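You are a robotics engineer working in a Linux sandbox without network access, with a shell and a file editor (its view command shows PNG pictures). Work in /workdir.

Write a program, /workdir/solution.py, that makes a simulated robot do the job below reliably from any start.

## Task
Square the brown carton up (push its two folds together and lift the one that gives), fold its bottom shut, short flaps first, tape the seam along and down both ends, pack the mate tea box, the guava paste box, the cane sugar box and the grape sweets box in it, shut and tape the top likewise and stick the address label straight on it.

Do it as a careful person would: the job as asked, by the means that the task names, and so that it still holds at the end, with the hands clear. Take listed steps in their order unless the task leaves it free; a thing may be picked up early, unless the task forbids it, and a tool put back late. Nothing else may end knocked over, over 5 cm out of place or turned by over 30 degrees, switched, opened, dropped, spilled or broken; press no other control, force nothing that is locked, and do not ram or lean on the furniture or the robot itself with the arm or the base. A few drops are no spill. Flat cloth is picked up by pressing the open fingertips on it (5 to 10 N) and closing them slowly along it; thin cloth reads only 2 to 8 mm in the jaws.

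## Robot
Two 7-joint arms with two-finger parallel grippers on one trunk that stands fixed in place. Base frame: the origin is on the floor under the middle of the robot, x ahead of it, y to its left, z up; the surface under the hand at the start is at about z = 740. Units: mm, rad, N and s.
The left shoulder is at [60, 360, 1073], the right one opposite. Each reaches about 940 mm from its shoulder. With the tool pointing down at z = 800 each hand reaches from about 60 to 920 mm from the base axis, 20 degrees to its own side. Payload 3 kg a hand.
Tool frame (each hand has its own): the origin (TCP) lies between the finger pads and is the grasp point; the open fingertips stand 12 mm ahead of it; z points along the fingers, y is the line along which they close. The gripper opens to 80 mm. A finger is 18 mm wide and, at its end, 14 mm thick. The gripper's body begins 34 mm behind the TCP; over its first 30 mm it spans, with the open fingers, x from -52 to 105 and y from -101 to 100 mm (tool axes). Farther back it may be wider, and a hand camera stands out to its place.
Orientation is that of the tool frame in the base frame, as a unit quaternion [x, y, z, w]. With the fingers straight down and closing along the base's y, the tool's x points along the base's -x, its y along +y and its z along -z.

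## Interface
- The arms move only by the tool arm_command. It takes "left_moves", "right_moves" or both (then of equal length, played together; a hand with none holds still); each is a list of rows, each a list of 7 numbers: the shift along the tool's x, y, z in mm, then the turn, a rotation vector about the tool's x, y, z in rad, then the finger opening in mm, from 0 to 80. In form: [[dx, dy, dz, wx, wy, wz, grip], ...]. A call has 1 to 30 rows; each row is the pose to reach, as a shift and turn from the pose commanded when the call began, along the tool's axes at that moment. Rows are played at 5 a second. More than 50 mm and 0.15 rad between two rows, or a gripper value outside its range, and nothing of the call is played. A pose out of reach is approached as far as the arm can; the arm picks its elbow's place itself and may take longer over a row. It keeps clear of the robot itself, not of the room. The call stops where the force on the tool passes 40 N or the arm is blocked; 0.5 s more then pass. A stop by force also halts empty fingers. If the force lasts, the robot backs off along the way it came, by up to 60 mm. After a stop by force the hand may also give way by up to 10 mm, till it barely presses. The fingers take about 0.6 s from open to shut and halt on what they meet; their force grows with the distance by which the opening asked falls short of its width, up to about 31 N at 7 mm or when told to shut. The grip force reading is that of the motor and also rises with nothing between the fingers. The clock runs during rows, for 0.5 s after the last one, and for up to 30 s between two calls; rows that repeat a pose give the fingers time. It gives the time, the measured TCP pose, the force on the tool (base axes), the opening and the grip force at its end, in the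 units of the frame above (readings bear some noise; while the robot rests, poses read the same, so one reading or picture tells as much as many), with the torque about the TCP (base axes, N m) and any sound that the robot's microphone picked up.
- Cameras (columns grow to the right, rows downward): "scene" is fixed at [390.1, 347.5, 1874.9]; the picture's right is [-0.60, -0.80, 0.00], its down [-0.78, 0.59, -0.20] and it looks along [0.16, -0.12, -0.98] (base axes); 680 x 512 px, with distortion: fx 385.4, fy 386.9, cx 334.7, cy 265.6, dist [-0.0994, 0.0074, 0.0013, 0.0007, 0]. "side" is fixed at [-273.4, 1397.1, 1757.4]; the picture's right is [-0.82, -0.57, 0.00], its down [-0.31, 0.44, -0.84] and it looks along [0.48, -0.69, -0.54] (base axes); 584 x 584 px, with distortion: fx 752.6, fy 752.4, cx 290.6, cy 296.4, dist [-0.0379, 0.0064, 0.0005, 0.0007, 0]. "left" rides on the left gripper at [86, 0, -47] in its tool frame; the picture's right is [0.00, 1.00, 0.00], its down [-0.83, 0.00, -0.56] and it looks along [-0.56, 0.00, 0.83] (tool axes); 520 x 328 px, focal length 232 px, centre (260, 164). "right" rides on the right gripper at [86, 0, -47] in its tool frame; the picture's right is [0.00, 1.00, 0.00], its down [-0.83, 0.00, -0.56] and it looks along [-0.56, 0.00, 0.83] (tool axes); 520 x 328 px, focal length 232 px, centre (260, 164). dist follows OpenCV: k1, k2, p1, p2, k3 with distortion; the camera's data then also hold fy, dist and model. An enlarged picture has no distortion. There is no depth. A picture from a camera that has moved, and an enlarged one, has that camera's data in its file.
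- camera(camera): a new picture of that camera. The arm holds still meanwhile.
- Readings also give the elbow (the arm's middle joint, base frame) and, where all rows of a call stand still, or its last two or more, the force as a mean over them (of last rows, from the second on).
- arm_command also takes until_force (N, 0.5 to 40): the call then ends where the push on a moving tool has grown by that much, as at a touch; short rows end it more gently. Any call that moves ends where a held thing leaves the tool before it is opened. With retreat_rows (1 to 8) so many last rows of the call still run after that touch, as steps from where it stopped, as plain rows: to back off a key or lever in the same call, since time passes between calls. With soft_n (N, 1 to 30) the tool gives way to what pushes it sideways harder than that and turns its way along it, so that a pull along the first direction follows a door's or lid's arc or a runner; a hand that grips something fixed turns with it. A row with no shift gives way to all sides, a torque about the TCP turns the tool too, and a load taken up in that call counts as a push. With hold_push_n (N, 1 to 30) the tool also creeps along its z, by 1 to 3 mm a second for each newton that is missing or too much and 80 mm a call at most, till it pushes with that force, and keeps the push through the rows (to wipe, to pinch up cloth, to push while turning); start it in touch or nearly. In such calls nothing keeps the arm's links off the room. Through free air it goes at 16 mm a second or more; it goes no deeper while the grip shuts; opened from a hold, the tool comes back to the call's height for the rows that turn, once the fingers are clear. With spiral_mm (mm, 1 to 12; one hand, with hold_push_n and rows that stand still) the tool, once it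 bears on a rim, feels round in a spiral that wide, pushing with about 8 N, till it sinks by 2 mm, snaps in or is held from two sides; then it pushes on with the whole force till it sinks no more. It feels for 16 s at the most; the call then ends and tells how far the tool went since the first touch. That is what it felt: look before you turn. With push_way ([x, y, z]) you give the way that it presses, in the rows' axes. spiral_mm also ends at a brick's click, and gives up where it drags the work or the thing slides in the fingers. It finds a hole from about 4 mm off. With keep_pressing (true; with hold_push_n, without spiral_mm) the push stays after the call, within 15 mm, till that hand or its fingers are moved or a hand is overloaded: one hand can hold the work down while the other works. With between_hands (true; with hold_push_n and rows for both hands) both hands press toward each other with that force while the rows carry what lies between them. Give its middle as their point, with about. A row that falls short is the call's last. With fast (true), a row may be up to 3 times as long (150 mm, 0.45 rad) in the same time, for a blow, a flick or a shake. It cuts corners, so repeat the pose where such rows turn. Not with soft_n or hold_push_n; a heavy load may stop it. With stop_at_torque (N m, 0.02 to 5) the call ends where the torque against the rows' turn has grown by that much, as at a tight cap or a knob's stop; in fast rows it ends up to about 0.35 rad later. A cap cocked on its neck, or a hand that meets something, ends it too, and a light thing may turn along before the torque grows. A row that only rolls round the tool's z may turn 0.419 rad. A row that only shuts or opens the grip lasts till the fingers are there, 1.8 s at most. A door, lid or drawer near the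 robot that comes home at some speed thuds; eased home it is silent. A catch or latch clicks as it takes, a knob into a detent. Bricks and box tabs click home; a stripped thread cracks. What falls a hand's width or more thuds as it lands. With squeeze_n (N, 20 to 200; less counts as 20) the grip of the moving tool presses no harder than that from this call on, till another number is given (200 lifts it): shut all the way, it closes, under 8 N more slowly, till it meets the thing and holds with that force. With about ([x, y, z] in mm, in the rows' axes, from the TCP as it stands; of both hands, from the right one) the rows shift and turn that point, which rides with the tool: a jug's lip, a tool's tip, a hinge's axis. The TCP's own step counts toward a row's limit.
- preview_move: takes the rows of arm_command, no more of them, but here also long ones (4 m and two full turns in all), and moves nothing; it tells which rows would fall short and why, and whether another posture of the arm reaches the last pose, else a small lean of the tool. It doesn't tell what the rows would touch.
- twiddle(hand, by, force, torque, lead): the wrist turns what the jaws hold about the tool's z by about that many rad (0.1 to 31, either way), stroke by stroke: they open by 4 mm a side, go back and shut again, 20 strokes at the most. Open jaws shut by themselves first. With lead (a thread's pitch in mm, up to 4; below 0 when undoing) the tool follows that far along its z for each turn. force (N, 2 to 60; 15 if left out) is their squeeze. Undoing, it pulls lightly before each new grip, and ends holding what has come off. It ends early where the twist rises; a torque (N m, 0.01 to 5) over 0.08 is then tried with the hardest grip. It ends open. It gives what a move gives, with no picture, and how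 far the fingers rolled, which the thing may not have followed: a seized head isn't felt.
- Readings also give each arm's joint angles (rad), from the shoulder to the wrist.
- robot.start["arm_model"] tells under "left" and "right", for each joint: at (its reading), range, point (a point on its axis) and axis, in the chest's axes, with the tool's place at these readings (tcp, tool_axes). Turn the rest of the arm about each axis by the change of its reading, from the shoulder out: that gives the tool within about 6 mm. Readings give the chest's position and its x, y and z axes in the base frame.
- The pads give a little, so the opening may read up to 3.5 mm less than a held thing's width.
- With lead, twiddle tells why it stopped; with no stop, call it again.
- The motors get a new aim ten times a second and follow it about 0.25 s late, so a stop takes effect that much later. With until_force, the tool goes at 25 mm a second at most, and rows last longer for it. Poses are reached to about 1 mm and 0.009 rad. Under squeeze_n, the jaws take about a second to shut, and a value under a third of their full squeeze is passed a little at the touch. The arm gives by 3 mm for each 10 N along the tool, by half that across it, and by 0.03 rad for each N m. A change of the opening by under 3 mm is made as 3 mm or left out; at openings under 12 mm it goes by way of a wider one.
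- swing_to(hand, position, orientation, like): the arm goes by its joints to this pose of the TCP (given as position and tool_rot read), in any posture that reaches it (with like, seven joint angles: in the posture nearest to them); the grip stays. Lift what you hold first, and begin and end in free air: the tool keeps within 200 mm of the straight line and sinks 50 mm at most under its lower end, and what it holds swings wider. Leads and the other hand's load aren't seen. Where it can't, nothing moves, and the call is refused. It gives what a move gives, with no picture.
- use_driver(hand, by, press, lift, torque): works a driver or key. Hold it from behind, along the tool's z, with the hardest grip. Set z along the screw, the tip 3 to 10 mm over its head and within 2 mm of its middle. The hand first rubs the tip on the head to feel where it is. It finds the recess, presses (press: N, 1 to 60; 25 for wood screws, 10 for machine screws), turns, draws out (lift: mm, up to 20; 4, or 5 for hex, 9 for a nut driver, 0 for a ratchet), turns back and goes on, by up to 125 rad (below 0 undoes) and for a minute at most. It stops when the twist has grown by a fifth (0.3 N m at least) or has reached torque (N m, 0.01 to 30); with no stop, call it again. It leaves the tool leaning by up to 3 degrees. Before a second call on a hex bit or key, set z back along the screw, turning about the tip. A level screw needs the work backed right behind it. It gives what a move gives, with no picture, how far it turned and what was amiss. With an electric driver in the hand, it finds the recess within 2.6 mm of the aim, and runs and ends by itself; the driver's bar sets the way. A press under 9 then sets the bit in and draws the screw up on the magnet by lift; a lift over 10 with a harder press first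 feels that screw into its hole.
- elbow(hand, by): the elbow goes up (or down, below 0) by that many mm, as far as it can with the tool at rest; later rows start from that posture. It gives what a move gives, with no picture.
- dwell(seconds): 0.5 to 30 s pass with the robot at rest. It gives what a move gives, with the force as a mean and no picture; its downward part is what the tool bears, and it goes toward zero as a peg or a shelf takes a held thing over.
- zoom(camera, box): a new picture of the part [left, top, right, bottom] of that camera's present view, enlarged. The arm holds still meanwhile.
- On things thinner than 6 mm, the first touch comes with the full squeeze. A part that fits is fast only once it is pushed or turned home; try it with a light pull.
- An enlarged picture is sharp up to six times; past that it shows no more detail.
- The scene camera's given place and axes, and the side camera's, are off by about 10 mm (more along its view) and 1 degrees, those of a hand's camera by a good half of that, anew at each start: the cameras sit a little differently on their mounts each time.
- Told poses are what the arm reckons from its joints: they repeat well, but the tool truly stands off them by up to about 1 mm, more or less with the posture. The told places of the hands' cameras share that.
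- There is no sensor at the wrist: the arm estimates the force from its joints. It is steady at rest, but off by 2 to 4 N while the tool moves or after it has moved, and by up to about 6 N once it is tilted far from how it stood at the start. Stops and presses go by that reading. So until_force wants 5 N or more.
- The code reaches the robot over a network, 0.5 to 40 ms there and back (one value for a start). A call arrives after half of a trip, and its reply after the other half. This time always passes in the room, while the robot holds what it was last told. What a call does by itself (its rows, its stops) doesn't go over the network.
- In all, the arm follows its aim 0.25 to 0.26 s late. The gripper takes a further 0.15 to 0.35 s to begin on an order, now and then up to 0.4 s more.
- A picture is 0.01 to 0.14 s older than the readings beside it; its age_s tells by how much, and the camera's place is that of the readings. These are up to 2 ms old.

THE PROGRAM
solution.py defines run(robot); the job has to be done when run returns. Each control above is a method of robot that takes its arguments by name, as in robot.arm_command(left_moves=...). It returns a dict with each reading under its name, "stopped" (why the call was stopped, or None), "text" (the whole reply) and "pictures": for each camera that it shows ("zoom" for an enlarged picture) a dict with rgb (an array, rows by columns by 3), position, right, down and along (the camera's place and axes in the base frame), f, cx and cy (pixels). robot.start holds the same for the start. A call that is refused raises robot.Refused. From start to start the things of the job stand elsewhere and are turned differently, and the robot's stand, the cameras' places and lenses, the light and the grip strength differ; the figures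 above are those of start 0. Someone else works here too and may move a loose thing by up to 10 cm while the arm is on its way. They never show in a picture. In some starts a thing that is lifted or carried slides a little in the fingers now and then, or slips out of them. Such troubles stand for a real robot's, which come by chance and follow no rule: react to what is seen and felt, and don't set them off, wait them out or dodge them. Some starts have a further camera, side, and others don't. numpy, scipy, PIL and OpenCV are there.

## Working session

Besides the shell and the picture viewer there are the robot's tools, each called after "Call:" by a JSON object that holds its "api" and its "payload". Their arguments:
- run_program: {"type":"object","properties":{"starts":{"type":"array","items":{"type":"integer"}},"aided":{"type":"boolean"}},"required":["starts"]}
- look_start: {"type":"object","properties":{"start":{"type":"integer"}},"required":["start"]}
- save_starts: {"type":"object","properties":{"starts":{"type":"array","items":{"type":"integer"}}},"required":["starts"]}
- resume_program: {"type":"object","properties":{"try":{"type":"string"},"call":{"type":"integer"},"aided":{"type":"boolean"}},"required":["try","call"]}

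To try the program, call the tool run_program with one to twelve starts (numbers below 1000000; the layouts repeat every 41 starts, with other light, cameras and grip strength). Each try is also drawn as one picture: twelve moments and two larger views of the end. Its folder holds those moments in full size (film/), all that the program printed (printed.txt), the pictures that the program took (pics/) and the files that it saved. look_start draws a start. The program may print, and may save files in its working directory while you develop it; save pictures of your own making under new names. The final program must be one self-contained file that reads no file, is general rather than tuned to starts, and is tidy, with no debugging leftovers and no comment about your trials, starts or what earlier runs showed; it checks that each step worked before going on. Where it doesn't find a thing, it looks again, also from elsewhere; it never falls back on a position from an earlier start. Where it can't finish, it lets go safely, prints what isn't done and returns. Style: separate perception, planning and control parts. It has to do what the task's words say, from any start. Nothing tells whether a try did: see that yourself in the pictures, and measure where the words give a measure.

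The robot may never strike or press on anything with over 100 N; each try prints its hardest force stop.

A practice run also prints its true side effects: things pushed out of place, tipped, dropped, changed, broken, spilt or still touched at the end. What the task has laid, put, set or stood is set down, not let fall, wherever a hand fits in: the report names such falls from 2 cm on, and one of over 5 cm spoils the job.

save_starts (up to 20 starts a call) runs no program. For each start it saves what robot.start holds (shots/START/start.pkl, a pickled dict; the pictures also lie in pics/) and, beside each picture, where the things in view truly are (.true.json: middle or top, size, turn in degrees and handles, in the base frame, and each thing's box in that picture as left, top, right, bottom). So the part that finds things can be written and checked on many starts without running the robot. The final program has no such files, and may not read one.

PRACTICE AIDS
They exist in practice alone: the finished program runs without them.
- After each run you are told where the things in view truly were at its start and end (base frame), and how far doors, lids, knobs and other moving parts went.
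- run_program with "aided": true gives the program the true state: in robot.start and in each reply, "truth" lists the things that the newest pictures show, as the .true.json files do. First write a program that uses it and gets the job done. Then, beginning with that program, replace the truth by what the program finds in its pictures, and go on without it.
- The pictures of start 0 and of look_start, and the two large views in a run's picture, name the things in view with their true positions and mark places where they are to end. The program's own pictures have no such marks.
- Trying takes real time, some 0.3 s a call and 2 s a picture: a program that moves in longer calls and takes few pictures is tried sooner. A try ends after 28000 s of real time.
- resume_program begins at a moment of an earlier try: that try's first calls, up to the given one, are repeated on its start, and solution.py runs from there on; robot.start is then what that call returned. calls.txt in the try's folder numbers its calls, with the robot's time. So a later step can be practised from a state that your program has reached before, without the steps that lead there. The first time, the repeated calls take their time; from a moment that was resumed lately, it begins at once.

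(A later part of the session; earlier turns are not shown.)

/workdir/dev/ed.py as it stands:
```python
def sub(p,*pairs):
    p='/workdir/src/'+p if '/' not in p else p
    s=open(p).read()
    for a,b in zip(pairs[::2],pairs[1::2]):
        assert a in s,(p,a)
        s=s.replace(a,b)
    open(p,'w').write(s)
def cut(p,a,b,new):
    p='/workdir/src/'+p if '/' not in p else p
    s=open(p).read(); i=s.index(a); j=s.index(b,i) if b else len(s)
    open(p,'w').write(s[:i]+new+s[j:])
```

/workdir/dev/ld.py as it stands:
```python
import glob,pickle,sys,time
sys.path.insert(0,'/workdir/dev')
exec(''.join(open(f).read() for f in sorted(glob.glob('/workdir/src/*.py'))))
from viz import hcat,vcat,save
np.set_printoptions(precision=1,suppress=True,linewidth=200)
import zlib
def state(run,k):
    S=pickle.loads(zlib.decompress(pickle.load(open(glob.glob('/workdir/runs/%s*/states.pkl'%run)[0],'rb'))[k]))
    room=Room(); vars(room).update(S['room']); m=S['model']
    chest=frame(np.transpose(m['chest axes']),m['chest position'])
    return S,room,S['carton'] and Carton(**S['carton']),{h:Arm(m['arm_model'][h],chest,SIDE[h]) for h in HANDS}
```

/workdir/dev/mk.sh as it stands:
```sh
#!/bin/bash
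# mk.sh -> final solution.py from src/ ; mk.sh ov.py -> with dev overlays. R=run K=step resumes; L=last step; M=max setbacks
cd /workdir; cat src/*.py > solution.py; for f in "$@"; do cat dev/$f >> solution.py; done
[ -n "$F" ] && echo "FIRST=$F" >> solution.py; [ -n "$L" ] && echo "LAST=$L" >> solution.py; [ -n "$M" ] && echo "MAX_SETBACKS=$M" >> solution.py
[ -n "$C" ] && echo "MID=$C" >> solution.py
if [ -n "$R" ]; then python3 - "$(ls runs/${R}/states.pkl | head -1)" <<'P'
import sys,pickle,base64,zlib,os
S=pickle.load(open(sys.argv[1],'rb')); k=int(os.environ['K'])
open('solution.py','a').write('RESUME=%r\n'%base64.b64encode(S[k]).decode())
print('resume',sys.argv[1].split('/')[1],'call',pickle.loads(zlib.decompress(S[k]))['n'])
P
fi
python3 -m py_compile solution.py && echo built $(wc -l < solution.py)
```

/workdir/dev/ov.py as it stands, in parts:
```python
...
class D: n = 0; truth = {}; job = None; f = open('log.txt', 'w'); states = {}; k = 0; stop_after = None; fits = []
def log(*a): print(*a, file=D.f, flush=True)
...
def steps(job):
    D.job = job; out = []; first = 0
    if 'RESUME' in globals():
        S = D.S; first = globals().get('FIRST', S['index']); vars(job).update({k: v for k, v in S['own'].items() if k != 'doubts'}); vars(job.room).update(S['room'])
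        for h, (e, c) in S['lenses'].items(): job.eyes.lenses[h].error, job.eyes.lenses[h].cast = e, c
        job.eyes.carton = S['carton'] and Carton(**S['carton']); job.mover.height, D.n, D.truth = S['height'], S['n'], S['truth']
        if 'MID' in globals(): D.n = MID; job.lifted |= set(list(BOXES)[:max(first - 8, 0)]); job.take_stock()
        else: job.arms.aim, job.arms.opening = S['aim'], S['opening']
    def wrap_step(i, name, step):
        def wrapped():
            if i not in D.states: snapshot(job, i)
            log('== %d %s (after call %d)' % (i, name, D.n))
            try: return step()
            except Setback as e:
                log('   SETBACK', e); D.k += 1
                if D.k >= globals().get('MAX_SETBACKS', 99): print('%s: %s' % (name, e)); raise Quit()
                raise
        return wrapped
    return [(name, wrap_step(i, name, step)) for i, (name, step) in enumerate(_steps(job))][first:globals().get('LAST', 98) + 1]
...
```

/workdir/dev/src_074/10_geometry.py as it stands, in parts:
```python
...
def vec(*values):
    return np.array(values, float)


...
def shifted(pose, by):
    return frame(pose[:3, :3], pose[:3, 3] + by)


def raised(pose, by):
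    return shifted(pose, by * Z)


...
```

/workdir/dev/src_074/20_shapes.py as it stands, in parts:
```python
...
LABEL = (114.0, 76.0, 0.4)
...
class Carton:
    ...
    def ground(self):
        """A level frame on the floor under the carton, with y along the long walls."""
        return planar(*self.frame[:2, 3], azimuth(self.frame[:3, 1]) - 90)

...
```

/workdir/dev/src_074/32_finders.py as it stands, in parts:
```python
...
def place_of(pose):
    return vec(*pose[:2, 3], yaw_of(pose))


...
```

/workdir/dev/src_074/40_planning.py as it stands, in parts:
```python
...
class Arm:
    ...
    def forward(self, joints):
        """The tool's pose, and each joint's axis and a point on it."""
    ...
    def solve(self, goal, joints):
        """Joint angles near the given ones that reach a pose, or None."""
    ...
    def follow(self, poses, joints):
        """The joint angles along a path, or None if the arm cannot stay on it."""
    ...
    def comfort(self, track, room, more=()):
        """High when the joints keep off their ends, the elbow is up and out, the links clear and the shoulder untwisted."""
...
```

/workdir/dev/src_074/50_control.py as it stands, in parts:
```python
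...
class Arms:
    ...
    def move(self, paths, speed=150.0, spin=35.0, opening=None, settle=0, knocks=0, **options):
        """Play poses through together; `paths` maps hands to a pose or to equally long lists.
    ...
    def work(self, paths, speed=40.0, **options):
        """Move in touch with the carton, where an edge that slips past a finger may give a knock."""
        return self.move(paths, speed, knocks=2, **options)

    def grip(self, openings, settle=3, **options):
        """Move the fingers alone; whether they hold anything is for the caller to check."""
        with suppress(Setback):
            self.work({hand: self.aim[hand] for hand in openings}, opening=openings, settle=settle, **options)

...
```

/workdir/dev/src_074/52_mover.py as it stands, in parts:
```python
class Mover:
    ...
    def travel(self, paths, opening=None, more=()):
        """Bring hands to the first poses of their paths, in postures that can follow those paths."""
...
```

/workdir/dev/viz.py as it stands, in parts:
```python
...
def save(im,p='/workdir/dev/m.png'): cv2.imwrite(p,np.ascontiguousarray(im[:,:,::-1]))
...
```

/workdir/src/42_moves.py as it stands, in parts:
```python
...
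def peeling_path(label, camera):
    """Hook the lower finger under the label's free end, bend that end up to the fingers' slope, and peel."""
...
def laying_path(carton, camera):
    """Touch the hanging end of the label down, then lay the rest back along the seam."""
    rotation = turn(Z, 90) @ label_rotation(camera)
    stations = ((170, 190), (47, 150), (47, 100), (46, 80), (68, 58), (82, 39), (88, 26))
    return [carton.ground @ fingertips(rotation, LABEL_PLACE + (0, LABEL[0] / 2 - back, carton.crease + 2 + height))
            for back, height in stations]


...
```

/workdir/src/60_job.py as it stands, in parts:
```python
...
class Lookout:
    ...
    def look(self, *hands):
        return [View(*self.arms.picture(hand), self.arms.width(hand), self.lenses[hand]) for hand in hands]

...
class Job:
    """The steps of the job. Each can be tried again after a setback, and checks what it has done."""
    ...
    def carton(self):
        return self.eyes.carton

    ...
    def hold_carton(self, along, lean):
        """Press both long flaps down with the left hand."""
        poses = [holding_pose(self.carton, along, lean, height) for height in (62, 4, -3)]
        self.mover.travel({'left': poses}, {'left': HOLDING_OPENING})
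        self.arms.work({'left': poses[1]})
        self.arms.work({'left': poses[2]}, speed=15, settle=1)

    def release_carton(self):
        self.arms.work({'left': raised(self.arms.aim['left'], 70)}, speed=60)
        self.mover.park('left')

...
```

```bash
cd /workdir && awk '/^== 16/{f=1} f' runs/075_start19/log.txt | sed -E 's/\| C.*//' | grep -v "cam \|sync" | head -42 | cut -c1-240
```

```text
== 16 sticking the label on (after call 519)
   locate white [439.2 -56.9  90.3] score 0.14 sup 0.18/115 mate tea box err[-111.8   35.1] 11.3
   find_label_on -> None
#521 825s look_from/travel R[ 500 -584 1130] F[ 1.6 -1.6 -0.1] w80 q[ 0.5 -0.3 -0.8  2.2 -0.3  1.2 -1.8] 
   locate white [ 502.  -482.1    0.2] score 0.86 sup 1.00/379 address label err[-2.   1.9] 0.2
#524 828s park/travel L[ 439  569 1130] F[ 0.2 -0.2 -1.4] w80 q[-0.7 -0.4  0.2  2.3  0.1  1.2 -2.1] 
#525 832s swing/swing swing_to R[ 417 -482  968] F[-0.1  2.   1.7] w80 q[ 0.5 -0.5 -0.7  2.8  1.9 -0.2 -0.6] 
#526 834s peel_label/travel R[ 417 -482  968] F[-0.1  1.3  0.3] w30 q[ 0.5 -0.5 -0.7  2.8  1.9 -0.2 -0.6] 
#527 836s peel_label/travel R[ 417 -483  868] F[0.1 0.4 1.2] w30 q[ 0.  -0.1 -0.3  2.8  2.4  0.3 -1.1] 
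   locate white [ 502.7 -483.6    0.1] score 0.00 sup 0.89/633 address label err[-1.3  0.4] 0.1
#529 837s label/peel_label R[ 439 -482  841] F[0.5 0.9 2.4] w30 
#530 839s label/peel_label R[ 460 -482  844] F[0.6 0.7 0. ] w30 
#531 841s peel_label/grip R[ 460 -482  845] F[2.  1.4 2.9] w0 
#532 846s label/peel_label R[ 450 -482  979] F[0.4 1.3 1. ] w0 
#533 848s travel/rise R[ 450 -482 1167] F[1.1 1.  0.1] w0 
#535 851s lay_label/travel R[ 526 -132 1167] F[0.  0.6 1.2] w0 q[ 0.2 -0.3  0.1  2.2  0.8  1.1  0. ] 
#536 852s lay_label/travel R[ 526 -131 1062] F[-0.1  0.9  1.5] w0 q[ 0.2 -0.2  0.1  2.4  0.9  0.9 -0.2] 
#538 856s hold_carton/travel L[ 579   79 1130] F[-1.5 -1.2 -3.9] w72 q[-0.2  0.   0.5  2.   0.7  1.1 -1.7] 
#539 858s hold_carton/travel L[579  79 934] F[-1.  -2.2 -3. ] w72 q[-0.2  0.3  0.6  2.2  0.8  0.7 -1.9] 
#540 860s lay_label/hold_carton L[580  79 880] F[-2.1 -4.3  7.3] w72 
#541 861s lay_label/hold_carton L[580  79 880] F[-5.9 -4.5 24.9] w72 
#542 865s label/lay_label R[535 -10 973] F[-1.   1.   3.2] w0 
#543 869s label/lay_label R[532 -51 899] F[0.1 2.1 0.5] w0 
#544 871s lay_label/grip R[532 -50 899] F[-0.1  0.6  1.6] w20 
#545 873s label/lay_label R[529 -96 899] F[-0.4  1.8  2.7] w20 
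#546 875s label/lay_label R[529 -95 949] F[0.1 1.3 1.3] w20 
#547 876s lay_label/release_carton L[580  80 939] F[-1.3 -3.6 -2.8] w72 
#548 878s travel/rise L[ 579   80 1130] F[-2.  -3.8 -3.7] w72 
#550 881s park/travel L[ 439  570 1130] F[-1.2 -1.7 -1.9] w72 q[-0.7 -0.4  0.2  2.3  0.1  1.2 -2.1] 
#551 883s travel/rise L[ 440  569 1130] F[ 1.  -1.3 -0.7] w72 R[ 529  -95 1167] F[0.3 1.2 2.2] w20 
#554 887s look_from/travel L[ 551  173 1130] F[-0.4 -2.1 -1.3] w80 q[-0.4 -0.1  0.8  2.   0.   1.2 -1.2] R[ 550 -206 1130] F[0.8 0.6 1.4] w80 q[ 0.2 -0.1  0.1  2.1 -0.1  1.2 -1.2] 
   carton [571.2 -16.1  -4.8] skew -0.4 [88.8 89.  89.7 90.1] sup 0.82/696 moved [ 0.5 -0.2  0. ] err[-1.4  0.9  0.3] -0.8 
   locate white [659.5 -92.5  89.4] score 0.36 sup 0.18/126 mate tea box err[108.5  -0.5] 10.4
   find_label_on -> None
   SETBACK the label is not on the carton
#557 889s _run_module_as_main/stand_back L[ 551  174 1170] F[-2.2 -3.3 -2.6] w80 
#558 890s _run_module_as_main/stand_back R[ 550 -206 1169] F[-0.5  0.1  0.4] w80 
#561 891s look_from/travel L[ 551  174 1130] F[-0.3 -1.3 -0.1] w80 q[-0.4 -0.1  0.8  2.   0.   1.2 -1.2] R[ 552 -206 1130] F[ 1.3 -0.4  0. ] w80 q[ 0.2 -0.1  0.1  2.1 -0.1  1.2 -1.2] 
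   carton [570.8 -16.   -4.8] skew -0.5 [88.7 89.8 89.5 90.3] sup 0.82/718 moved [-0.3  0.1 -0. ] err[-1.7  0.9  0.3] -0.8 
== 16 sticking the label on (after call 563)
   locate white [673.6 -40.   80.5] score 0.36 sup 0.16/106 cane sugar box err[114.6 -24. ] -4.5
   find_label_on -> None
```

```bash
cd /workdir && cat > dev/t_lab.py <<'E'
exec(open('/workdir/dev/ld.py').read())
for run in sys.argv[1:]:
    S,room,c,arms=state(run,16); m=arms['right']; label=room.things['label']; print(run,place_of(label))
    for side in (1,-1):
        poses=peeling_path(label,side)+laying_path(c,side); starts=[]
        for seed, roll in itertools.product(m.SEEDS, (-2.4, -0.8, 0.8)):
            j = m.solve(poses[0], vec(*seed, roll))
            if j is not None and all(np.abs(j - o).max() > 0.5 for o in starts): starts.append(j)
        for j in starts:
            t1=m.follow(poses[:6],j); t2=m.follow(poses,j)
            print(' side',side,j,'peel %.2f all %.2f'%(m.comfort(t1,room),m.comfort(t2,room)), None if t1 is None else t1[-1], 'elbow',m.forward(j)[2][3])
E
python3 dev/t_lab.py 075_start17 075_start24 075_start11 075_start19
```

```text
075_start17 [ 545.9 -381.8  -13.8]
 side 1 [ 0.1  0.  -0.1  2.7 -2.6  0.2 -2. ] peel 0.43 all -inf [-0.3 -0.2  0.1  2.7 -1.6  0.  -3. ] elbow [ 148.3 -364.4 1387.3]
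 side 1 [ 1.6  0.5 -1.3  2.6  2.7  0.2 -0.4] peel 0.02 all -0.13 [ 2.4  0.2 -2.1  2.6  2.  -0.2  0.1] elbow [ 129.8 -189.  1342.2]
 side 1 [ 0.6  0.  -0.7  2.7 -2.6  0.2 -1.9] peel 0.38 all -inf [-0.1 -0.2 -0.1  2.7 -1.6  0.  -3.1] elbow [ 148.8 -359.5 1387.1]
 side -1 [-0.1  0.   0.   2.7 -2.6  0.2  1.2] peel 0.46 all -inf [-0.4 -0.2  0.2  2.7 -1.6 -0.   0.1] elbow [ 148.2 -365.1 1387.3]
 side -1 [ 1.7  0.6 -1.3  2.7  2.6  0.2 -3.4] peel 0.07 all -0.24 [ 2.1  0.6 -1.8  2.7  1.7  0.2 -2.5] elbow [ 118.5 -164.7 1327.9]
 side -1 [ 0.4  0.  -0.5  2.7 -2.6  0.2  1.2] peel 0.39 all -inf [-0.1 -0.2 -0.1  2.7 -1.6  0.   0.1] elbow [ 148.2 -361.4 1387.3]
075_start24 [ 566.  -369.3    0.1]
 side 1 [-1.4  0.3  1.3  2.6 -2.7  0.2 -2.3] peel 0.01 all -inf [-2.7  0.1  2.5  2.6 -2.  -0.1 -3. ] elbow [ 151.7 -461.5 1369.9]
 side 1 [ 1.3  0.2 -1.2  2.6  2.7  0.2 -1. ] peel -0.01 all -0.02 [ 2.7  0.2 -2.5  2.6  1.8 -0.  -0. ] elbow [ 159.4 -290.5 1376.5]
 side 1 [ 1.7 -0.3 -1.9  2.6 -2.7  0.2 -2.3] peel -inf all -inf None elbow [ 153.3 -454.8 1371.6]
 side -1 [-1.4  0.3  1.3  2.6 -2.7  0.2  0.8] peel 0.02 all -inf [-2.7  0.1  2.5  2.6 -2.  -0.1  0.1] elbow [ 151.7 -461.4 1369.9]
 side -1 [ 1.7  0.6 -1.4  2.7  2.4  0.4 -3.4] peel 0.12 all -0.19 [ 2.   0.8 -1.8  2.7  1.8  0.6 -2.8] elbow [ 125.4 -164.1 1326.2]
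 side -1 [ 1.1  0.1 -1.   2.6  2.8  0.2  2. ] peel 0.27 all -inf [ 0.3 -0.1 -0.3  2.4  2.8 -0.2  2. ] elbow [ 162.5 -313.4 1379.8]
075_start11 [ 540.7 -404.5  -38.4]
 side 1 [ 0.2  0.  -0.1  2.7 -1.8  0.4 -2.3] peel 0.58 all -inf [ 0.2 -0.3 -0.2  2.7 -1.3  0.4 -2.9] elbow [ 146.3 -356.9 1387.9]
 side 1 [ 1.5  0.6 -1.1  2.4  2.7 -0.1  0.1] peel 0.06 all -inf [ 1.5  0.2 -1.1  2.4  2.1 -0.5  0.3] elbow [ 150.3 -147.  1303.4]
 side 1 [ 0.9  0.3 -0.4  2.7  1.3 -0.5  1.5] peel 0.25 all -inf [ 1.3  0.1 -1.   2.4  2.1 -0.5  0.4] elbow [ 192.5 -240.  1346.2]
 side -1 [ 0.2  0.  -0.1  2.7 -1.8  0.4  0.9] peel 0.58 all 0.21 [ 0.1 -0.3 -0.2  2.7 -1.3  0.4  0.2] elbow [ 146.3 -356.9 1387.9]
 side -1 [ 0.9  0.3 -0.4  2.7  1.3 -0.5 -1.7] peel -0.03 all -0.17 [ 2.   0.8 -1.7  2.8  1.1  0.3 -1.5] elbow [ 194.4 -243.  1346.6]
075_start19 [ 501.5 -483.3    0.3]
 side 1 [ 1.1 -0.6 -1.8  2.7 -2.8  0.1 -2.9] peel 0.28 all -inf [ 0.4 -0.3 -1.1  2.6 -2.3 -0.2 -3.1] elbow [  39.2 -559.  1331.1]
 side 1 [ 0.  -0.1 -0.3  2.8  2.4  0.3 -1.1] peel 0.47 all 0.42 [ 0.3 -0.4 -0.4  2.9  1.4 -0.1  0. ] elbow [ 122.2 -384.  1392.7]
 side -1 [ 1.1 -0.6 -1.8  2.7 -2.8  0.1  0.3] peel 0.29 all -inf [ 0.3 -0.3 -1.   2.7 -2.  -0.2 -0.3] elbow [  39.3 -559.  1331.1]
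 side -1 [-1.6 -0.8  1.6  2.9  2.2  0.8 -3.5] peel -0.07 all -0.21 [-1.5 -1.2  1.2  2.9  1.9  1.1 -3.1] elbow [ 153.9 -146.5 1301.7]
 side -1 [ 0.2 -0.1 -0.5  2.7  2.5  0.3  2. ] peel -inf all -inf None elbow [ 121.3 -388.1 1392.5]
```

View /workdir/runs/075_start19/film.png

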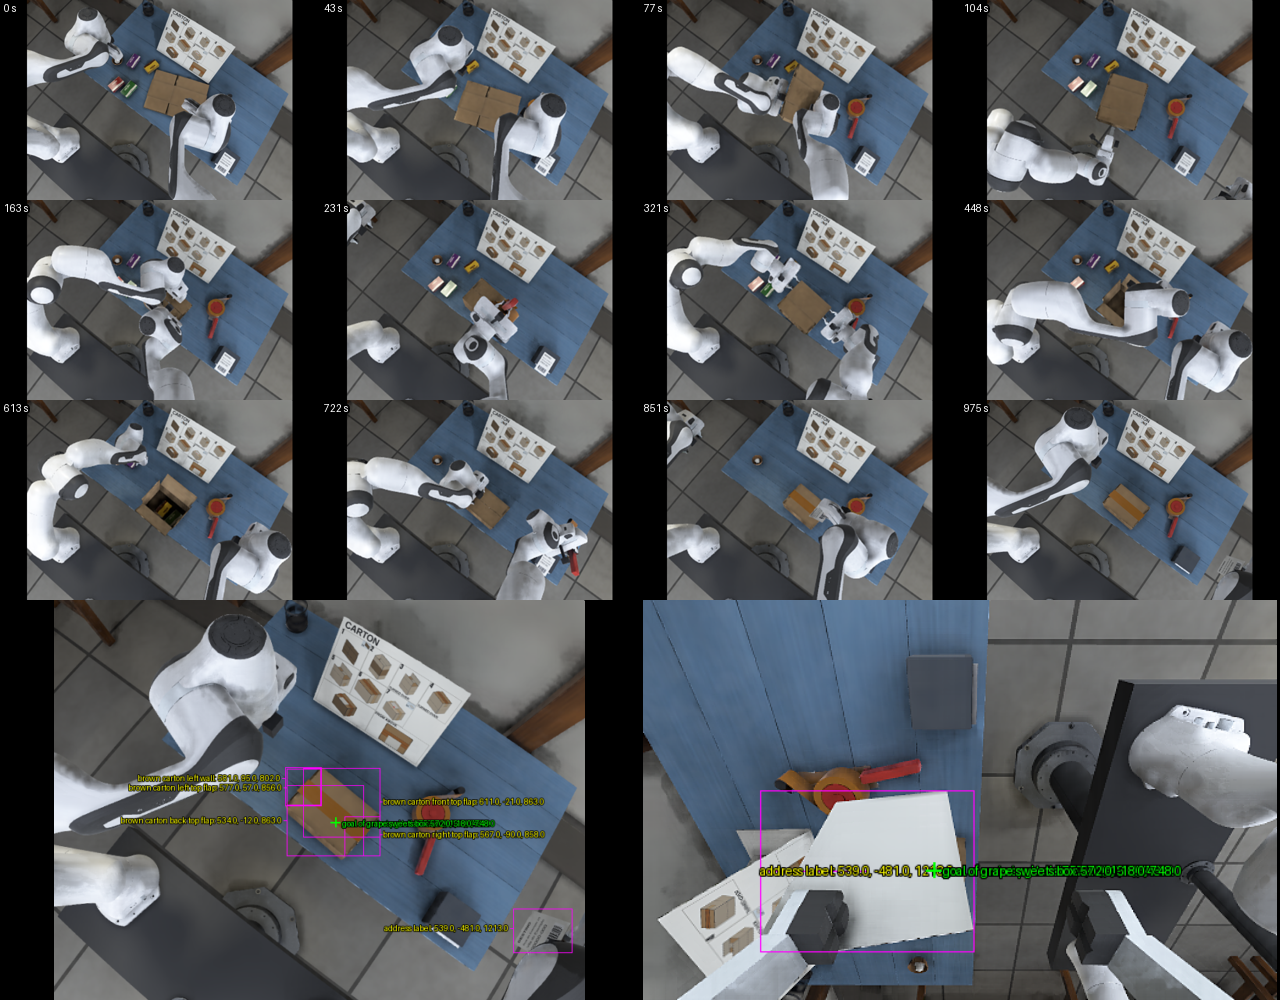

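```bash
cd /workdir && ls runs/075_start19/film runs/075_start19/pics | tail -50 | tr '\n' ' '; ls runs/075_start19/v5*; python3 - <<'E'
from PIL import Image
import glob
f=sorted(glob.glob('/workdir/runs/075_start19/film/*'))
print(f)
E
```

```text
647_left.json 647_left.png 648_right.json 648_right.png 651_right.json 651_right.png 654_right.json 654_right.png 657_right.json 657_right.png 663_left.json 663_left.png 664_right.json 664_right.png 667_right.json 667_right.png 670_right.json 670_right.png 673_right.json 673_right.png 679_left.json 679_left.png 680_right.json 680_right.png 683_right.json 683_right.png 687_right.json 687_right.png 690_right.json 690_right.png 696_left.json 696_left.png 697_right.json 697_right.png 700_right.json 700_right.png 703_right.json 703_right.png 706_right.json 706_right.png 712_left.json 712_left.png 713_right.json 713_right.png 716_right.json 716_right.png 719_right.json 719_right.png 722_right.json 722_right.png runs/075_start19/v503_seat.jpg
runs/075_start19/v516_carton.jpg
runs/075_start19/v519_red.jpg
runs/075_start19/v519_white.jpg
runs/075_start19/v522_white.jpg
runs/075_start19/v528_white.jpg
runs/075_start19/v556_carton.jpg
runs/075_start19/v556_white.jpg
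runs/075_start19/v563_carton.jpg
runs/075_start19/v563_white.jpg
runs/075_start19/v566_white.jpg
runs/075_start19/v569_white.jpg
runs/075_start19/v572_white.jpg
runs/075_start19/v579_carton.jpg
runs/075_start19/v579_white.jpg
runs/075_start19/v582_white.jpg
runs/075_start19/v585_white.jpg
runs/075_start19/v588_white.jpg
runs/075_start19/v595_carton.jpg
runs/075_start19/v595_white.jpg
runs/075_start19/v598_white.jpg
['/workdir/runs/075_start19/film/00_0s.png', '/workdir/runs/075_start19/film/01_43s.png', '/workdir/runs/075_start19/film/02_77s.png', '/workdir/runs/075_start19/film/03_104s.png', '/workdir/runs/075_start19/film/04_163s.png', '/workdir/runs/075_start19/film/05_231s.png', '/workdir/runs/075_start19/film/06_321s.png', '/workdir/runs/075_start19/film/07_448s.png', '/workdir/runs/075_start19/film/08_613s.png', '/workdir/runs/075_start19/film/09_722s.png', '/workdir/runs/075_start19/film/10_851s.png', '/workdir/runs/075_start19/film/11_975s.png']
```

```bash
cd /workdir && python3 - <<'E'
from PIL import Image
r='/workdir/runs/075_start19/'
a=Image.open(r+'film/10_851s.png').convert('RGB'); print(a.size)
a=a.crop((260,200,480,400)).resize((660,600),Image.LANCZOS)
b=Image.open(r+'v528_white.jpg'); c=Image.open(r+'v556_carton.jpg')
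o=Image.new('RGB',(1200,930)); o.paste(a,(0,0)); o.paste(b,(670,0)); o.paste(c,(0,600)); o.save('/workdir/dev/m.png')
E
for s in 11 8 15 16 18 21 22 23 24 25 19; do echo -n "$s: "; grep -E "peel_label/grip|label/lay_label|lay_label/grip|locate white .*address" runs/075_start$s/log.txt | sed -E 's/\| C.*//; s/.*address label (err[^]]*\]).*/\1/; s/^#[0-9]+ [0-9]+s [a-z_\/]+ //' | head -7 | tr '\n' ' '; echo; done | cut -c1-330
```

```text
(640, 400)
11: err[-0.3 -1.5] err[ 0.1 -1.8] err[-1.2 -0.2] R[ 508 -378  844] F[-1.7 -0.6  0.1] w0  R[540  15 972] F[-2.2  3.8  3.8] w0  R[538 -24 899] F[-0.9  7.7  2.3] w0  R[537 -24 898] F[-2.5  2.7  3.3] w20  
8: err[2.7 1.5] err[1.8 1.7] err[-0.2 -2. ] R[ 594 -488  844] F[-0.1  0.1 -0.9] w0  R[554  18 973] F[ 0.1 -1.4 -1.6] w0  R[554 -22 899] F[1.7 1.5 2.6] w0  R[553 -22 900] F[ 2.3 -0.3  2.3] w20  
15: err[-0.5 -1.1] err[-0.4 -1.7] err[-1.2 -1.3] R[ 523 -472  844] F[ 1.2 -1.5  0.2] w0  R[539 -14 973] F[ 0.1  0.3 -1.6] w0  R[535 -53 898] F[ 0.1  5.8 -2.1] w0  R[535 -53 898] F[-1.1 -0.4 -1.9] w20  
16: err[-2.2 -1.2] err[-1.8 -1.5] err[-2.1  0.8] R[ 526 -541  844] F[ 1.4 -0.1  0.9] w0  R[538  12 972] F[1.3 0.  0.1] w0  R[538 -27 897] F[1.4 5.2 1.9] w0  R[538 -26 898] F[1.4 0.6 2.2] w20  
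18: err[ 0.4 -0.9] err[ 0.2 -0. ] err[-1.3 -2. ] R[ 523 -520  844] F[-2.7 -3.2 -1.9] w0  R[524 -55 973] F[-0.5  1.5  1.6] w0  R[516 -94 899] F[1.4 5.1 1.6] w0  R[515 -94 900] F[0.3 0.9 1.7] w20  
21: err[-0.2  0.6] err[-0.2  0.8] err[0.7 0.8] R[ 490 -508  844] F[ 1.2  3.9 -1.9] w0  R[540 -15 972] F[-0.2 -0.1  0.7] w0  R[537 -54 898] F[0.6 5.5 2. ] w0  R[537 -54 898] F[ 1.  -1.5  1.3] w20  
22: err[0.  0.5] err[ 0. -0.] err[-0.1  1.9] R[ 561 -527  845] F[-3.   1.4  2. ] w0  R[540 -30 973] F[-0.1 -1.3 -0.7] w0  R[536 -71 898] F[0.8 0.6 0.2] w0  R[536 -71 899] F[ 0.2 -1.6 -0.6] w20  
23: err[-0.3 -0.5] err[ 0.1 -1.3] err[-1.  -0.9] R[ 624 -436  844] F[-2.8 -3.3 -2.5] w0  R[541  15 973] F[-2.5 -0.6  2.1] w0  R[540 -24 899] F[-2.6  1.7  2. ] w0  R[540 -26 899] F[-4.7 -0.5  0.3] w20  
24: err[1.  0.7] err[1.2 0.7] err[ 0.3 -0.6] R[ 524 -370  844] F[-1.5  0.6 -0.2] w0  R[536  16 972] F[-1.2  0.2  0.6] w0  R[537 -23 898] F[-1.   2.4  0.6] w0  R[537 -25 899] F[-1.  -1.4  0.1] w20  
25: err[ 0.3 -0.7] err[-0.5 -0.8] err[-0.2  0.1] R[ 588 -514  846] F[2.2 3.2 2.4] w0  R[540  17 972] F[2.5 1.2 0.1] w0  R[540 -21 898] F[ 1.8  8.7 -0.1] w0  R[539 -21 898] F[0.7 2.2 0. ] w20  
19: err[-2.5  0.7] err[-2.   1.9] err[-1.3  0.4] R[ 460 -482  845] F[2.  1.4 2.9] w0  R[535 -10 973] F[-1.   1.   3.2] w0  R[532 -51 899] F[0.1 2.1 0.5] w0  R[532 -50 899] F[-0.1  0.6  1.6] w20  
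```

View /workdir/dev/m.png

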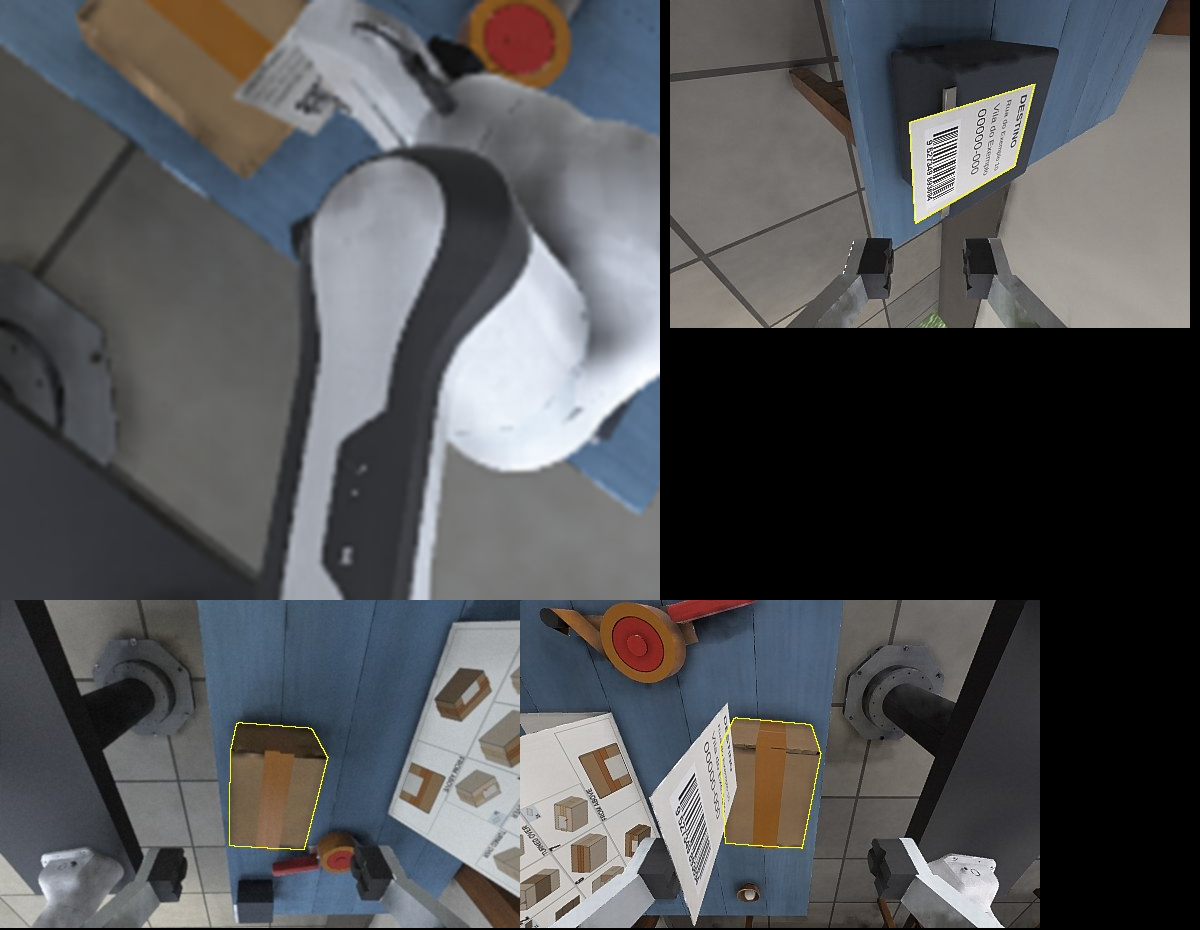

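```bash
cd /workdir && cat > dev/e3.py <<'E'

# ---- dev: watch the label
def peek(job, tag):
    r = job.arms.robot
    ims = []
    for cam in ('right', 'left'):
        rep = r.camera(camera=cam); D.n += 1; ims.append(rep['pictures'][cam]['rgb'])
        tr = rep.get('truth') or []
        tr = tr.get('things', []) if isinstance(tr, dict) else tr
        for o in tr:
            if o['name'] == 'address label' and cam == 'right': log('      LABEL', tag, o)
    Image.fromarray(np.hstack(ims).astype(np.uint8)).save('p%03d_%s.jpg' % (D.n, tag), quality=90)
def lay_label(self):
    arms, path = self.arms, laying_path(self.carton, self.label_side)
    peek(self, 'peeled')
    self.mover.travel({'right': path})
    self.hold_carton(90, 38)
    peek(self, 'over')
    arms.move({'right': path[1:3]}, speed=100, settle=5)
    self.label_side = None
    for i in range(3, len(path)):
        arms.work({'right': path[i]}, speed=25, settle=1); peek(self, 'lay%d' % i)
    arms.grip({'right': 20}); peek(self, 'open')
    for i in range(3):
        arms.work({'right': shifted(arms.aim['right'], self.carton.ground[:3, :3] @ (0, -15, 0))}, speed=25); peek(self, 'back%d' % i)
    arms.work({'right': raised(arms.aim['right'], 50)}, speed=60); peek(self, 'up')
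    self.release_carton()
Job.lay_label = lay_label
E
M=1 R=075_start19 K=16 dev/mk.sh ov.py e3.py
```

```text
resume 075_start19 call 519
built 2484
```

Call:
{"api": "resume_program", "payload": {"try": "075_start19", "call": 519, "aided": true}}

```text
start 19: the program crashed; ended at 822 s after 0 calls; force stops 0; side effects: none; picture: runs/076_start19/film.png
truly, at the start (base frame, mm): brown carton middle [661.0, 43.0, 742.0], turned -72.0 degrees; mate tea box middle [535.0, 243.0, 759.0], turned -3.0 degrees; brown carton inside top [610.0, 26.0, 818.0], turned -72.0 degrees; guava paste box middle [512.0, 332.0, 757.0], turned -10.0 degrees; cane sugar box middle [747.0, 223.0, 755.0], turned 165.0 degrees; grape sweets box middle [706.0, 342.0, 756.0], turned 4.0 degrees; address label middle [504.0, -484.0, 815.0], turned -90.0 degrees; table football ball middle [642.0, 430.0, 763.0], turned 161.0 degrees; small wooden dish middle [647.0, 434.0, 754.0], turned -113.0 degrees; brown carton back bottom flap middle [615.0, -130.0, 751.0], turned to 0.0 degrees (shut 90.0, open 0.0); brown carton right bottom flap middle [630.0, -162.0, 744.0], turned to -0.0 degrees (shut 90.0, open 0.0); brown carton back wall middle [709.0, -99.0, 751.0], turned to 178.0 degrees (shut 90.0, open 0.0); red tape gun middle [726.0, -286.0, 769.0], turned 14.0 degrees; brown carton right wall middle [720.0, -132.0, 744.0], turned to 2.0 degrees (shut 90.0, open 0.0); brown carton front bottom flap middle [568.0, 12.0, 742.0], turned to 0.0 degrees (shut 90.0, open 0.0); brown carton left bottom flap middle [560.0, 47.0, 748.0], turned to 0.0 degrees (shut 90.0, open 0.0)
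truly, at the end (base frame, mm): brown carton middle [649.0, -24.0, 802.0], turned -94.0 degrees; mate tea box middle [551.0, -92.0, 766.0], turned -11.0 degrees; brown carton inside top [572.0, -18.0, 748.0], turned -94.0 degrees; guava paste box middle [562.0, -4.0, 762.0], turned -5.0 degrees; cane sugar box middle [559.0, -16.0, 794.0], turned 175.0 degrees; grape sweets box middle [558.0, -16.0, 825.0], turned -5.0 degrees; address label middle [504.0, -484.0, 815.0], turned -90.0 degrees; brown carton left top flap middle [577.0, 57.0, 856.0], turned to 94.7 degrees (shut 90.0, open 0.0); brown carton back top flap middle [534.0, -12.0, 863.0], turned to 90.5 degrees (shut 90.0, open 0.0); brown carton front top flap middle [611.0, -21.0, 863.0], turned to 90.4 degrees (shut 90.0, open 0.0); brown carton left wall middle [581.0, 95.0, 802.0], turned to 91.2 degrees (shut 90.0, open 0.0); brown carton back wall middle [496.0, -9.0, 802.0], turned to 88.8 degrees (shut 90.0, open 0.0); red tape gun middle [731.0, -283.0, 769.0], turned 13.0 degrees; brown carton right top flap middle [567.0, -90.0, 857.0], turned to 92.5 degrees (shut 90.0, open 0.0); label feeder middle [530.0, -484.0, 777.0], turned -90.0 degrees; brown carton left bottom flap middle [577.0, 57.0, 745.0], turned to 89.7 degrees (shut 90.0, open 0.0)
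truly, parts that move: brown carton back bottom flap turns from 90 (shut) to 0 (open) degrees: 0 at the start, -2.4 to 90.4 on the way, 90 at the end; brown carton right bottom flap turns from 90 (shut) to 0 (open) degrees: -0 at the start, -0 to 152.7 on the way, 89.7 at the end; brown carton back wall turns from 90 (shut) to 0 (open) degrees: 178 at the start, 45 to 178 on the way, 88.8 at the end; brown carton right wall turns from 90 (shut) to 0 (open) degrees: 2 at the start, 2 to 135 on the way, 91.2 at the end; brown carton front bottom flap turns from 90 (shut) to 0 (open) degrees: 0 at the start, -1.2 to 90.5 on the way, 90 at the end; brown carton left bottom flap turns from 90 (shut) to 0 (open) degrees: 0 at the start, 0 to 151.1 on the way, 89.7 at the end; brown carton left top flap turns from 90 (shut) to 0 (open) degrees: 0 at the start, 0 to 152.7 on the way, 94.7 at the end; brown carton left wall turns from 90 (shut) to 0 (open) degrees: 2 at the start, 2 to 135 on the way, 91.2 at the end
Traceback (most recent call last):
  File "solution.py", line 2450, in run
    try: _run(robot)
         ~~~~^^^^^^^
  File "solution.py", line 2306, in run
    if not job.attempt(name, step):
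           ~~~~~~~~~~~^^^^^^^^^^^^
  File "solution.py", line 1794, in attempt
    step()
    ~~~~^^
  File "solution.py", line 2434, in wrapped
    try: return step()
                ~~~~^^
  File "solution.py", line 2248, in label
    if find_label_on(self.eyes.views, self.carton) is None:
       ~~~~~~~~~~~~~^^^^^^^^^^^^^^^^^^^^^^^^^^^^^^
  File "solution.py", line 2398, in g
    r = f(*a, **k); log('   %s ->' % name, show(r)); return r
  File "solution.py", line 668, in find_label_on
    pose, found = locate(views, 'white', shape, z, guess)
                  ~~~~~~^^^^^^^^^^^^^^^^^^^^^^^^^^^^^^^^^
  File "solution.py", line 2393, in locate
    if len(views) < 5: sheet(views, placed(pose, shape), colour)
                       ~~~~~^^^^^^^^^^^^^^^^^^^^^^^^^^^^^^^^^^^^
  File "solution.py", line 2376, in sheet
    Image.fromarray(np.hstack(ims)).save('v%03d_%s.jpg' % (D.n, name), quality=88)
                    ~~~~~~~~~^^^^^
ValueError: need at least one array to concatenate
```

```bash
cd /workdir && python3 - <<'E'
exec(open('dev/ed.py').read())
sub('dev/ov.py',"        else: job.arms.aim, job.arms.opening = S['aim'], S['opening']\n","        else:\n            job.arms.aim, job.arms.opening = S['aim'], S['opening']\n            if first in (4, 14, 16): job.eyes.views = job.eyes.look('left')\n")
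E
M=1 R=075_start19 K=16 dev/mk.sh ov.py e3.py
```

```text
resume 075_start19 call 519
built 2486
```

Call:
{"api": "resume_program", "payload": {"try": "075_start19", "call": 519, "aided": true}}

```text
start 19: the program ran to its end; ended at 919 s after 82 calls; force stops 0; side effects: none; picture: runs/077_start19/film.png
truly, at the start (base frame, mm): brown carton middle [661.0, 43.0, 742.0], turned -72.0 degrees; mate tea box middle [535.0, 243.0, 759.0], turned -3.0 degrees; brown carton inside top [610.0, 26.0, 818.0], turned -72.0 degrees; guava paste box middle [512.0, 332.0, 757.0], turned -10.0 degrees; cane sugar box middle [747.0, 223.0, 755.0], turned 165.0 degrees; grape sweets box middle [706.0, 342.0, 756.0], turned 4.0 degrees; address label middle [504.0, -484.0, 815.0], turned -90.0 degrees; table football ball middle [642.0, 430.0, 763.0], turned 161.0 degrees; small wooden dish middle [647.0, 434.0, 754.0], turned -113.0 degrees; brown carton back bottom flap middle [615.0, -130.0, 751.0], turned to 0.0 degrees (shut 90.0, open 0.0); brown carton right bottom flap middle [630.0, -162.0, 744.0], turned to -0.0 degrees (shut 90.0, open 0.0); brown carton back wall middle [709.0, -99.0, 751.0], turned to 178.0 degrees (shut 90.0, open 0.0); red tape gun middle [726.0, -286.0, 769.0], turned 14.0 degrees; brown carton right wall middle [720.0, -132.0, 744.0], turned to 2.0 degrees (shut 90.0, open 0.0); brown carton front bottom flap middle [568.0, 12.0, 742.0], turned to 0.0 degrees (shut 90.0, open 0.0); brown carton left bottom flap middle [560.0, 47.0, 748.0], turned to 0.0 degrees (shut 90.0, open 0.0)
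truly, at the end (base frame, mm): brown carton middle [649.0, -24.0, 802.0], turned -94.0 degrees; address label middle [537.0, -6.0, 865.0], turned -5.0 degrees; label feeder middle [530.0, -484.0, 777.0], turned -90.0 degrees; table football ball middle [642.0, 430.0, 763.0], turned 161.0 degrees
truly, parts that move: brown carton back bottom flap turns from 90 (shut) to 0 (open) degrees: 0 at the start, 0 to 0 on the way, 0 at the end; brown carton right bottom flap turns from 90 (shut) to 0 (open) degrees: -0 at the start, -0 to -0 on the way, -0 at the end; brown carton back wall turns from 90 (shut) to 0 (open) degrees: 178 at the start, 88.8 to 178 on the way, 88.8 at the end; brown carton right wall turns from 90 (shut) to 0 (open) degrees: 2 at the start, 2 to 91.2 on the way, 91.2 at the end; brown carton front bottom flap turns from 90 (shut) to 0 (open) degrees: 0 at the start, 0 to 0 on the way, 0 at the end; brown carton left bottom flap turns from 90 (shut) to 0 (open) degrees: 0 at the start, 0 to 89.7 on the way, 89.7 at the end; brown carton left top flap turns from 90 (shut) to 0 (open) degrees: 94.7 at the start, 94.7 to 94.7 on the way, 94.7 at the end; brown carton back top flap turns from 90 (shut) to 0 (open) degrees: 90.5 at the start, 90.5 to 90.5 on the way, 90.5 at the end
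Done.
```

```bash
cd /workdir && grep -E "LABEL|lay_label|peel_label" runs/077_start19/log.txt | sed -E "s/\| C.*//; s/'name': 'address label', //; s/'box'.*//" | cut -c1-220; python3 - <<'E'
from PIL import Image
import glob
f=sorted(glob.glob('/workdir/runs/077_start19/p[0-9]*.jpg')); print(f)
o=Image.new('RGB',(1560,4*328))
for i,p in enumerate(f): o.paste(Image.open(p).crop((0,0,520,328)),((i%3)*520,(i//3)*328))
o.save('/workdir/dev/m.png')
E
```

```text
#527 833s peel_label/travel R[ 417 -483  968] F[0.8 1.8 0.9] w30 q[ 0.5 -0.5 -0.7  2.8  1.9 -0.2 -0.6] 
#528 835s peel_label/travel R[ 418 -483  868] F[-0.9  0.7  2. ] w30 q[ 0.  -0.1 -0.3  2.8  2.5  0.3 -1.1] 
#530 836s label/peel_label R[ 439 -482  840] F[-0.3  2.1  2.4] w30 
#531 839s label/peel_label R[ 460 -483  844] F[1.2 0.9 1.4] w30 
#532 841s peel_label/grip R[ 461 -483  844] F[3.3 0.6 4.1] w0 
#533 845s label/peel_label R[ 451 -483  978] F[-1.   1.3  0.9] w0 
      LABEL peeled {'centre': [479.0, -484.0, 931.0], 'size': [76.0, 114.0, 0.0], 'yaw': -90.0, 'tilt': 61, 'foot_top_z': [882.0, 980.0]}
#538 850s lay_label/travel R[ 526 -132 1167] F[0.3 1.1 0.5] w0 q[ 0.1 -0.3  0.1  2.2  0.8  1.1  0. ] 
#539 852s lay_label/travel R[ 526 -132 1062] F[-0.5  2.3  3.4] w0 q[ 0.2 -0.2  0.1  2.4  0.9  0.9 -0.2] 
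#543 859s lay_label/hold_carton L[580  80 880] F[-3.  -1.4  7.2] w72 
#544 861s lay_label/hold_carton L[580  80 880] F[-7.6  0.  24.4] w72 
      LABEL over {'centre': [529.0, -103.0, 1015.0], 'size': [76.0, 114.0, 0.0], 'yaw': -5.0, 'tilt': 61, 'foot_top_z': [966.0, 1064.0]}
#547 864s label/lay_label R[536  -9 973] F[0.6 1.  3. ] w0 
#548 866s label/lay_label R[536  -8 952] F[-0.3  1.2  1. ] w0 
      LABEL lay3 {'centre': [540.0, 27.0, 909.0], 'size': [76.0, 114.0, 0.0], 'yaw': -5.0, 'tilt': 52, 'foot_top_z': [864.0, 954.0]}
#551 868s label/lay_label R[534 -30 931] F[-0.4  1.9  1.5] w0 
      LABEL lay4 {'centre': [539.0, 13.0, 898.0], 'size': [76.0, 114.0, 0.0], 'yaw': -5.0, 'tilt': 36, 'foot_top_z': [864.0, 932.0]}
#554 870s label/lay_label R[532 -44 912] F[-0.9  0.4  2.3] w0 
      LABEL lay5 {'centre': [538.0, 3.0, 888.0], 'size': [76.0, 114.0, 0.0], 'yaw': -5.0, 'tilt': 24, 'foot_top_z': [864.0, 912.0]}
#557 871s label/lay_label R[532 -48 899] F[1.2 5.6 1.5] w0 
      LABEL lay6 {'centre': [538.0, 0.0, 882.0], 'size': [76.0, 114.0, 0.0], 'yaw': -5.0, 'tilt': 4, 'foot_top_z': [864.0, 899.0]}
#560 874s lay_label/grip R[532 -49 898] F[-0.3  1.2  1.4] w20 
      LABEL open {'centre': [538.0, -4.0, 879.0], 'size': [76.0, 114.0, 0.0], 'yaw': -5.0, 'tilt': 15, 'foot_top_z': [864.0, 894.0]}
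#563 875s label/lay_label R[531 -65 899] F[0.6 2.3 2.6] w20 
      LABEL back0 {'centre': [537.0, -6.0, 865.0], 'size': [76.0, 114.0, 0.0], 'yaw': -5.0, 'tilt': 1, 'foot_top_z': [864.0, 865.0]}
#566 876s label/lay_label R[530 -80 899] F[-0.6  1.2  1.4] w20 
      LABEL back1 {'centre': [537.0, -6.0, 865.0], 'size': [76.0, 114.0, 0.0], 'yaw': -5.0, 'tilt': 1, 'foot_top_z': [864.0, 865.0]}
#569 878s label/lay_label R[528 -95 899] F[0.2 2.3 0.9] w20 
      LABEL back2 {'centre': [537.0, -6.0, 865.0], 'size': [76.0, 114.0, 0.0], 'yaw': -5.0, 'tilt': 1, 'foot_top_z': [864.0, 865.0]}
#572 880s label/lay_label R[528 -94 948] F[ 0.2 -0.1  0.6] w20 
      LABEL up {'centre': [537.0, -6.0, 865.0], 'size': [76.0, 114.0, 0.0], 'yaw': -5.0, 'tilt': 1, 'foot_top_z': [864.0, 865.0]}
#575 882s lay_label/release_carton L[580  79 939] F[-0.6 -1.9 -1.8] w72 
['/workdir/runs/077_start19/p535_peeled.jpg', '/workdir/runs/077_start19/p546_over.jpg', '/workdir/runs/077_start19/p550_lay3.jpg', '/workdir/runs/077_start19/p553_lay4.jpg', '/workdir/runs/077_start19/p556_lay5.jpg', '/workdir/runs/077_start19/p559_lay6.jpg', '/workdir/runs/077_start19/p562_open.jpg', '/workdir/runs/077_start19/p565_back0.jpg', '/workdir/runs/077_start19/p568_back1.jpg', '/workdir/runs/077_start19/p571_back2.jpg', '/workdir/runs/077_start19/p574_up.jpg']
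```

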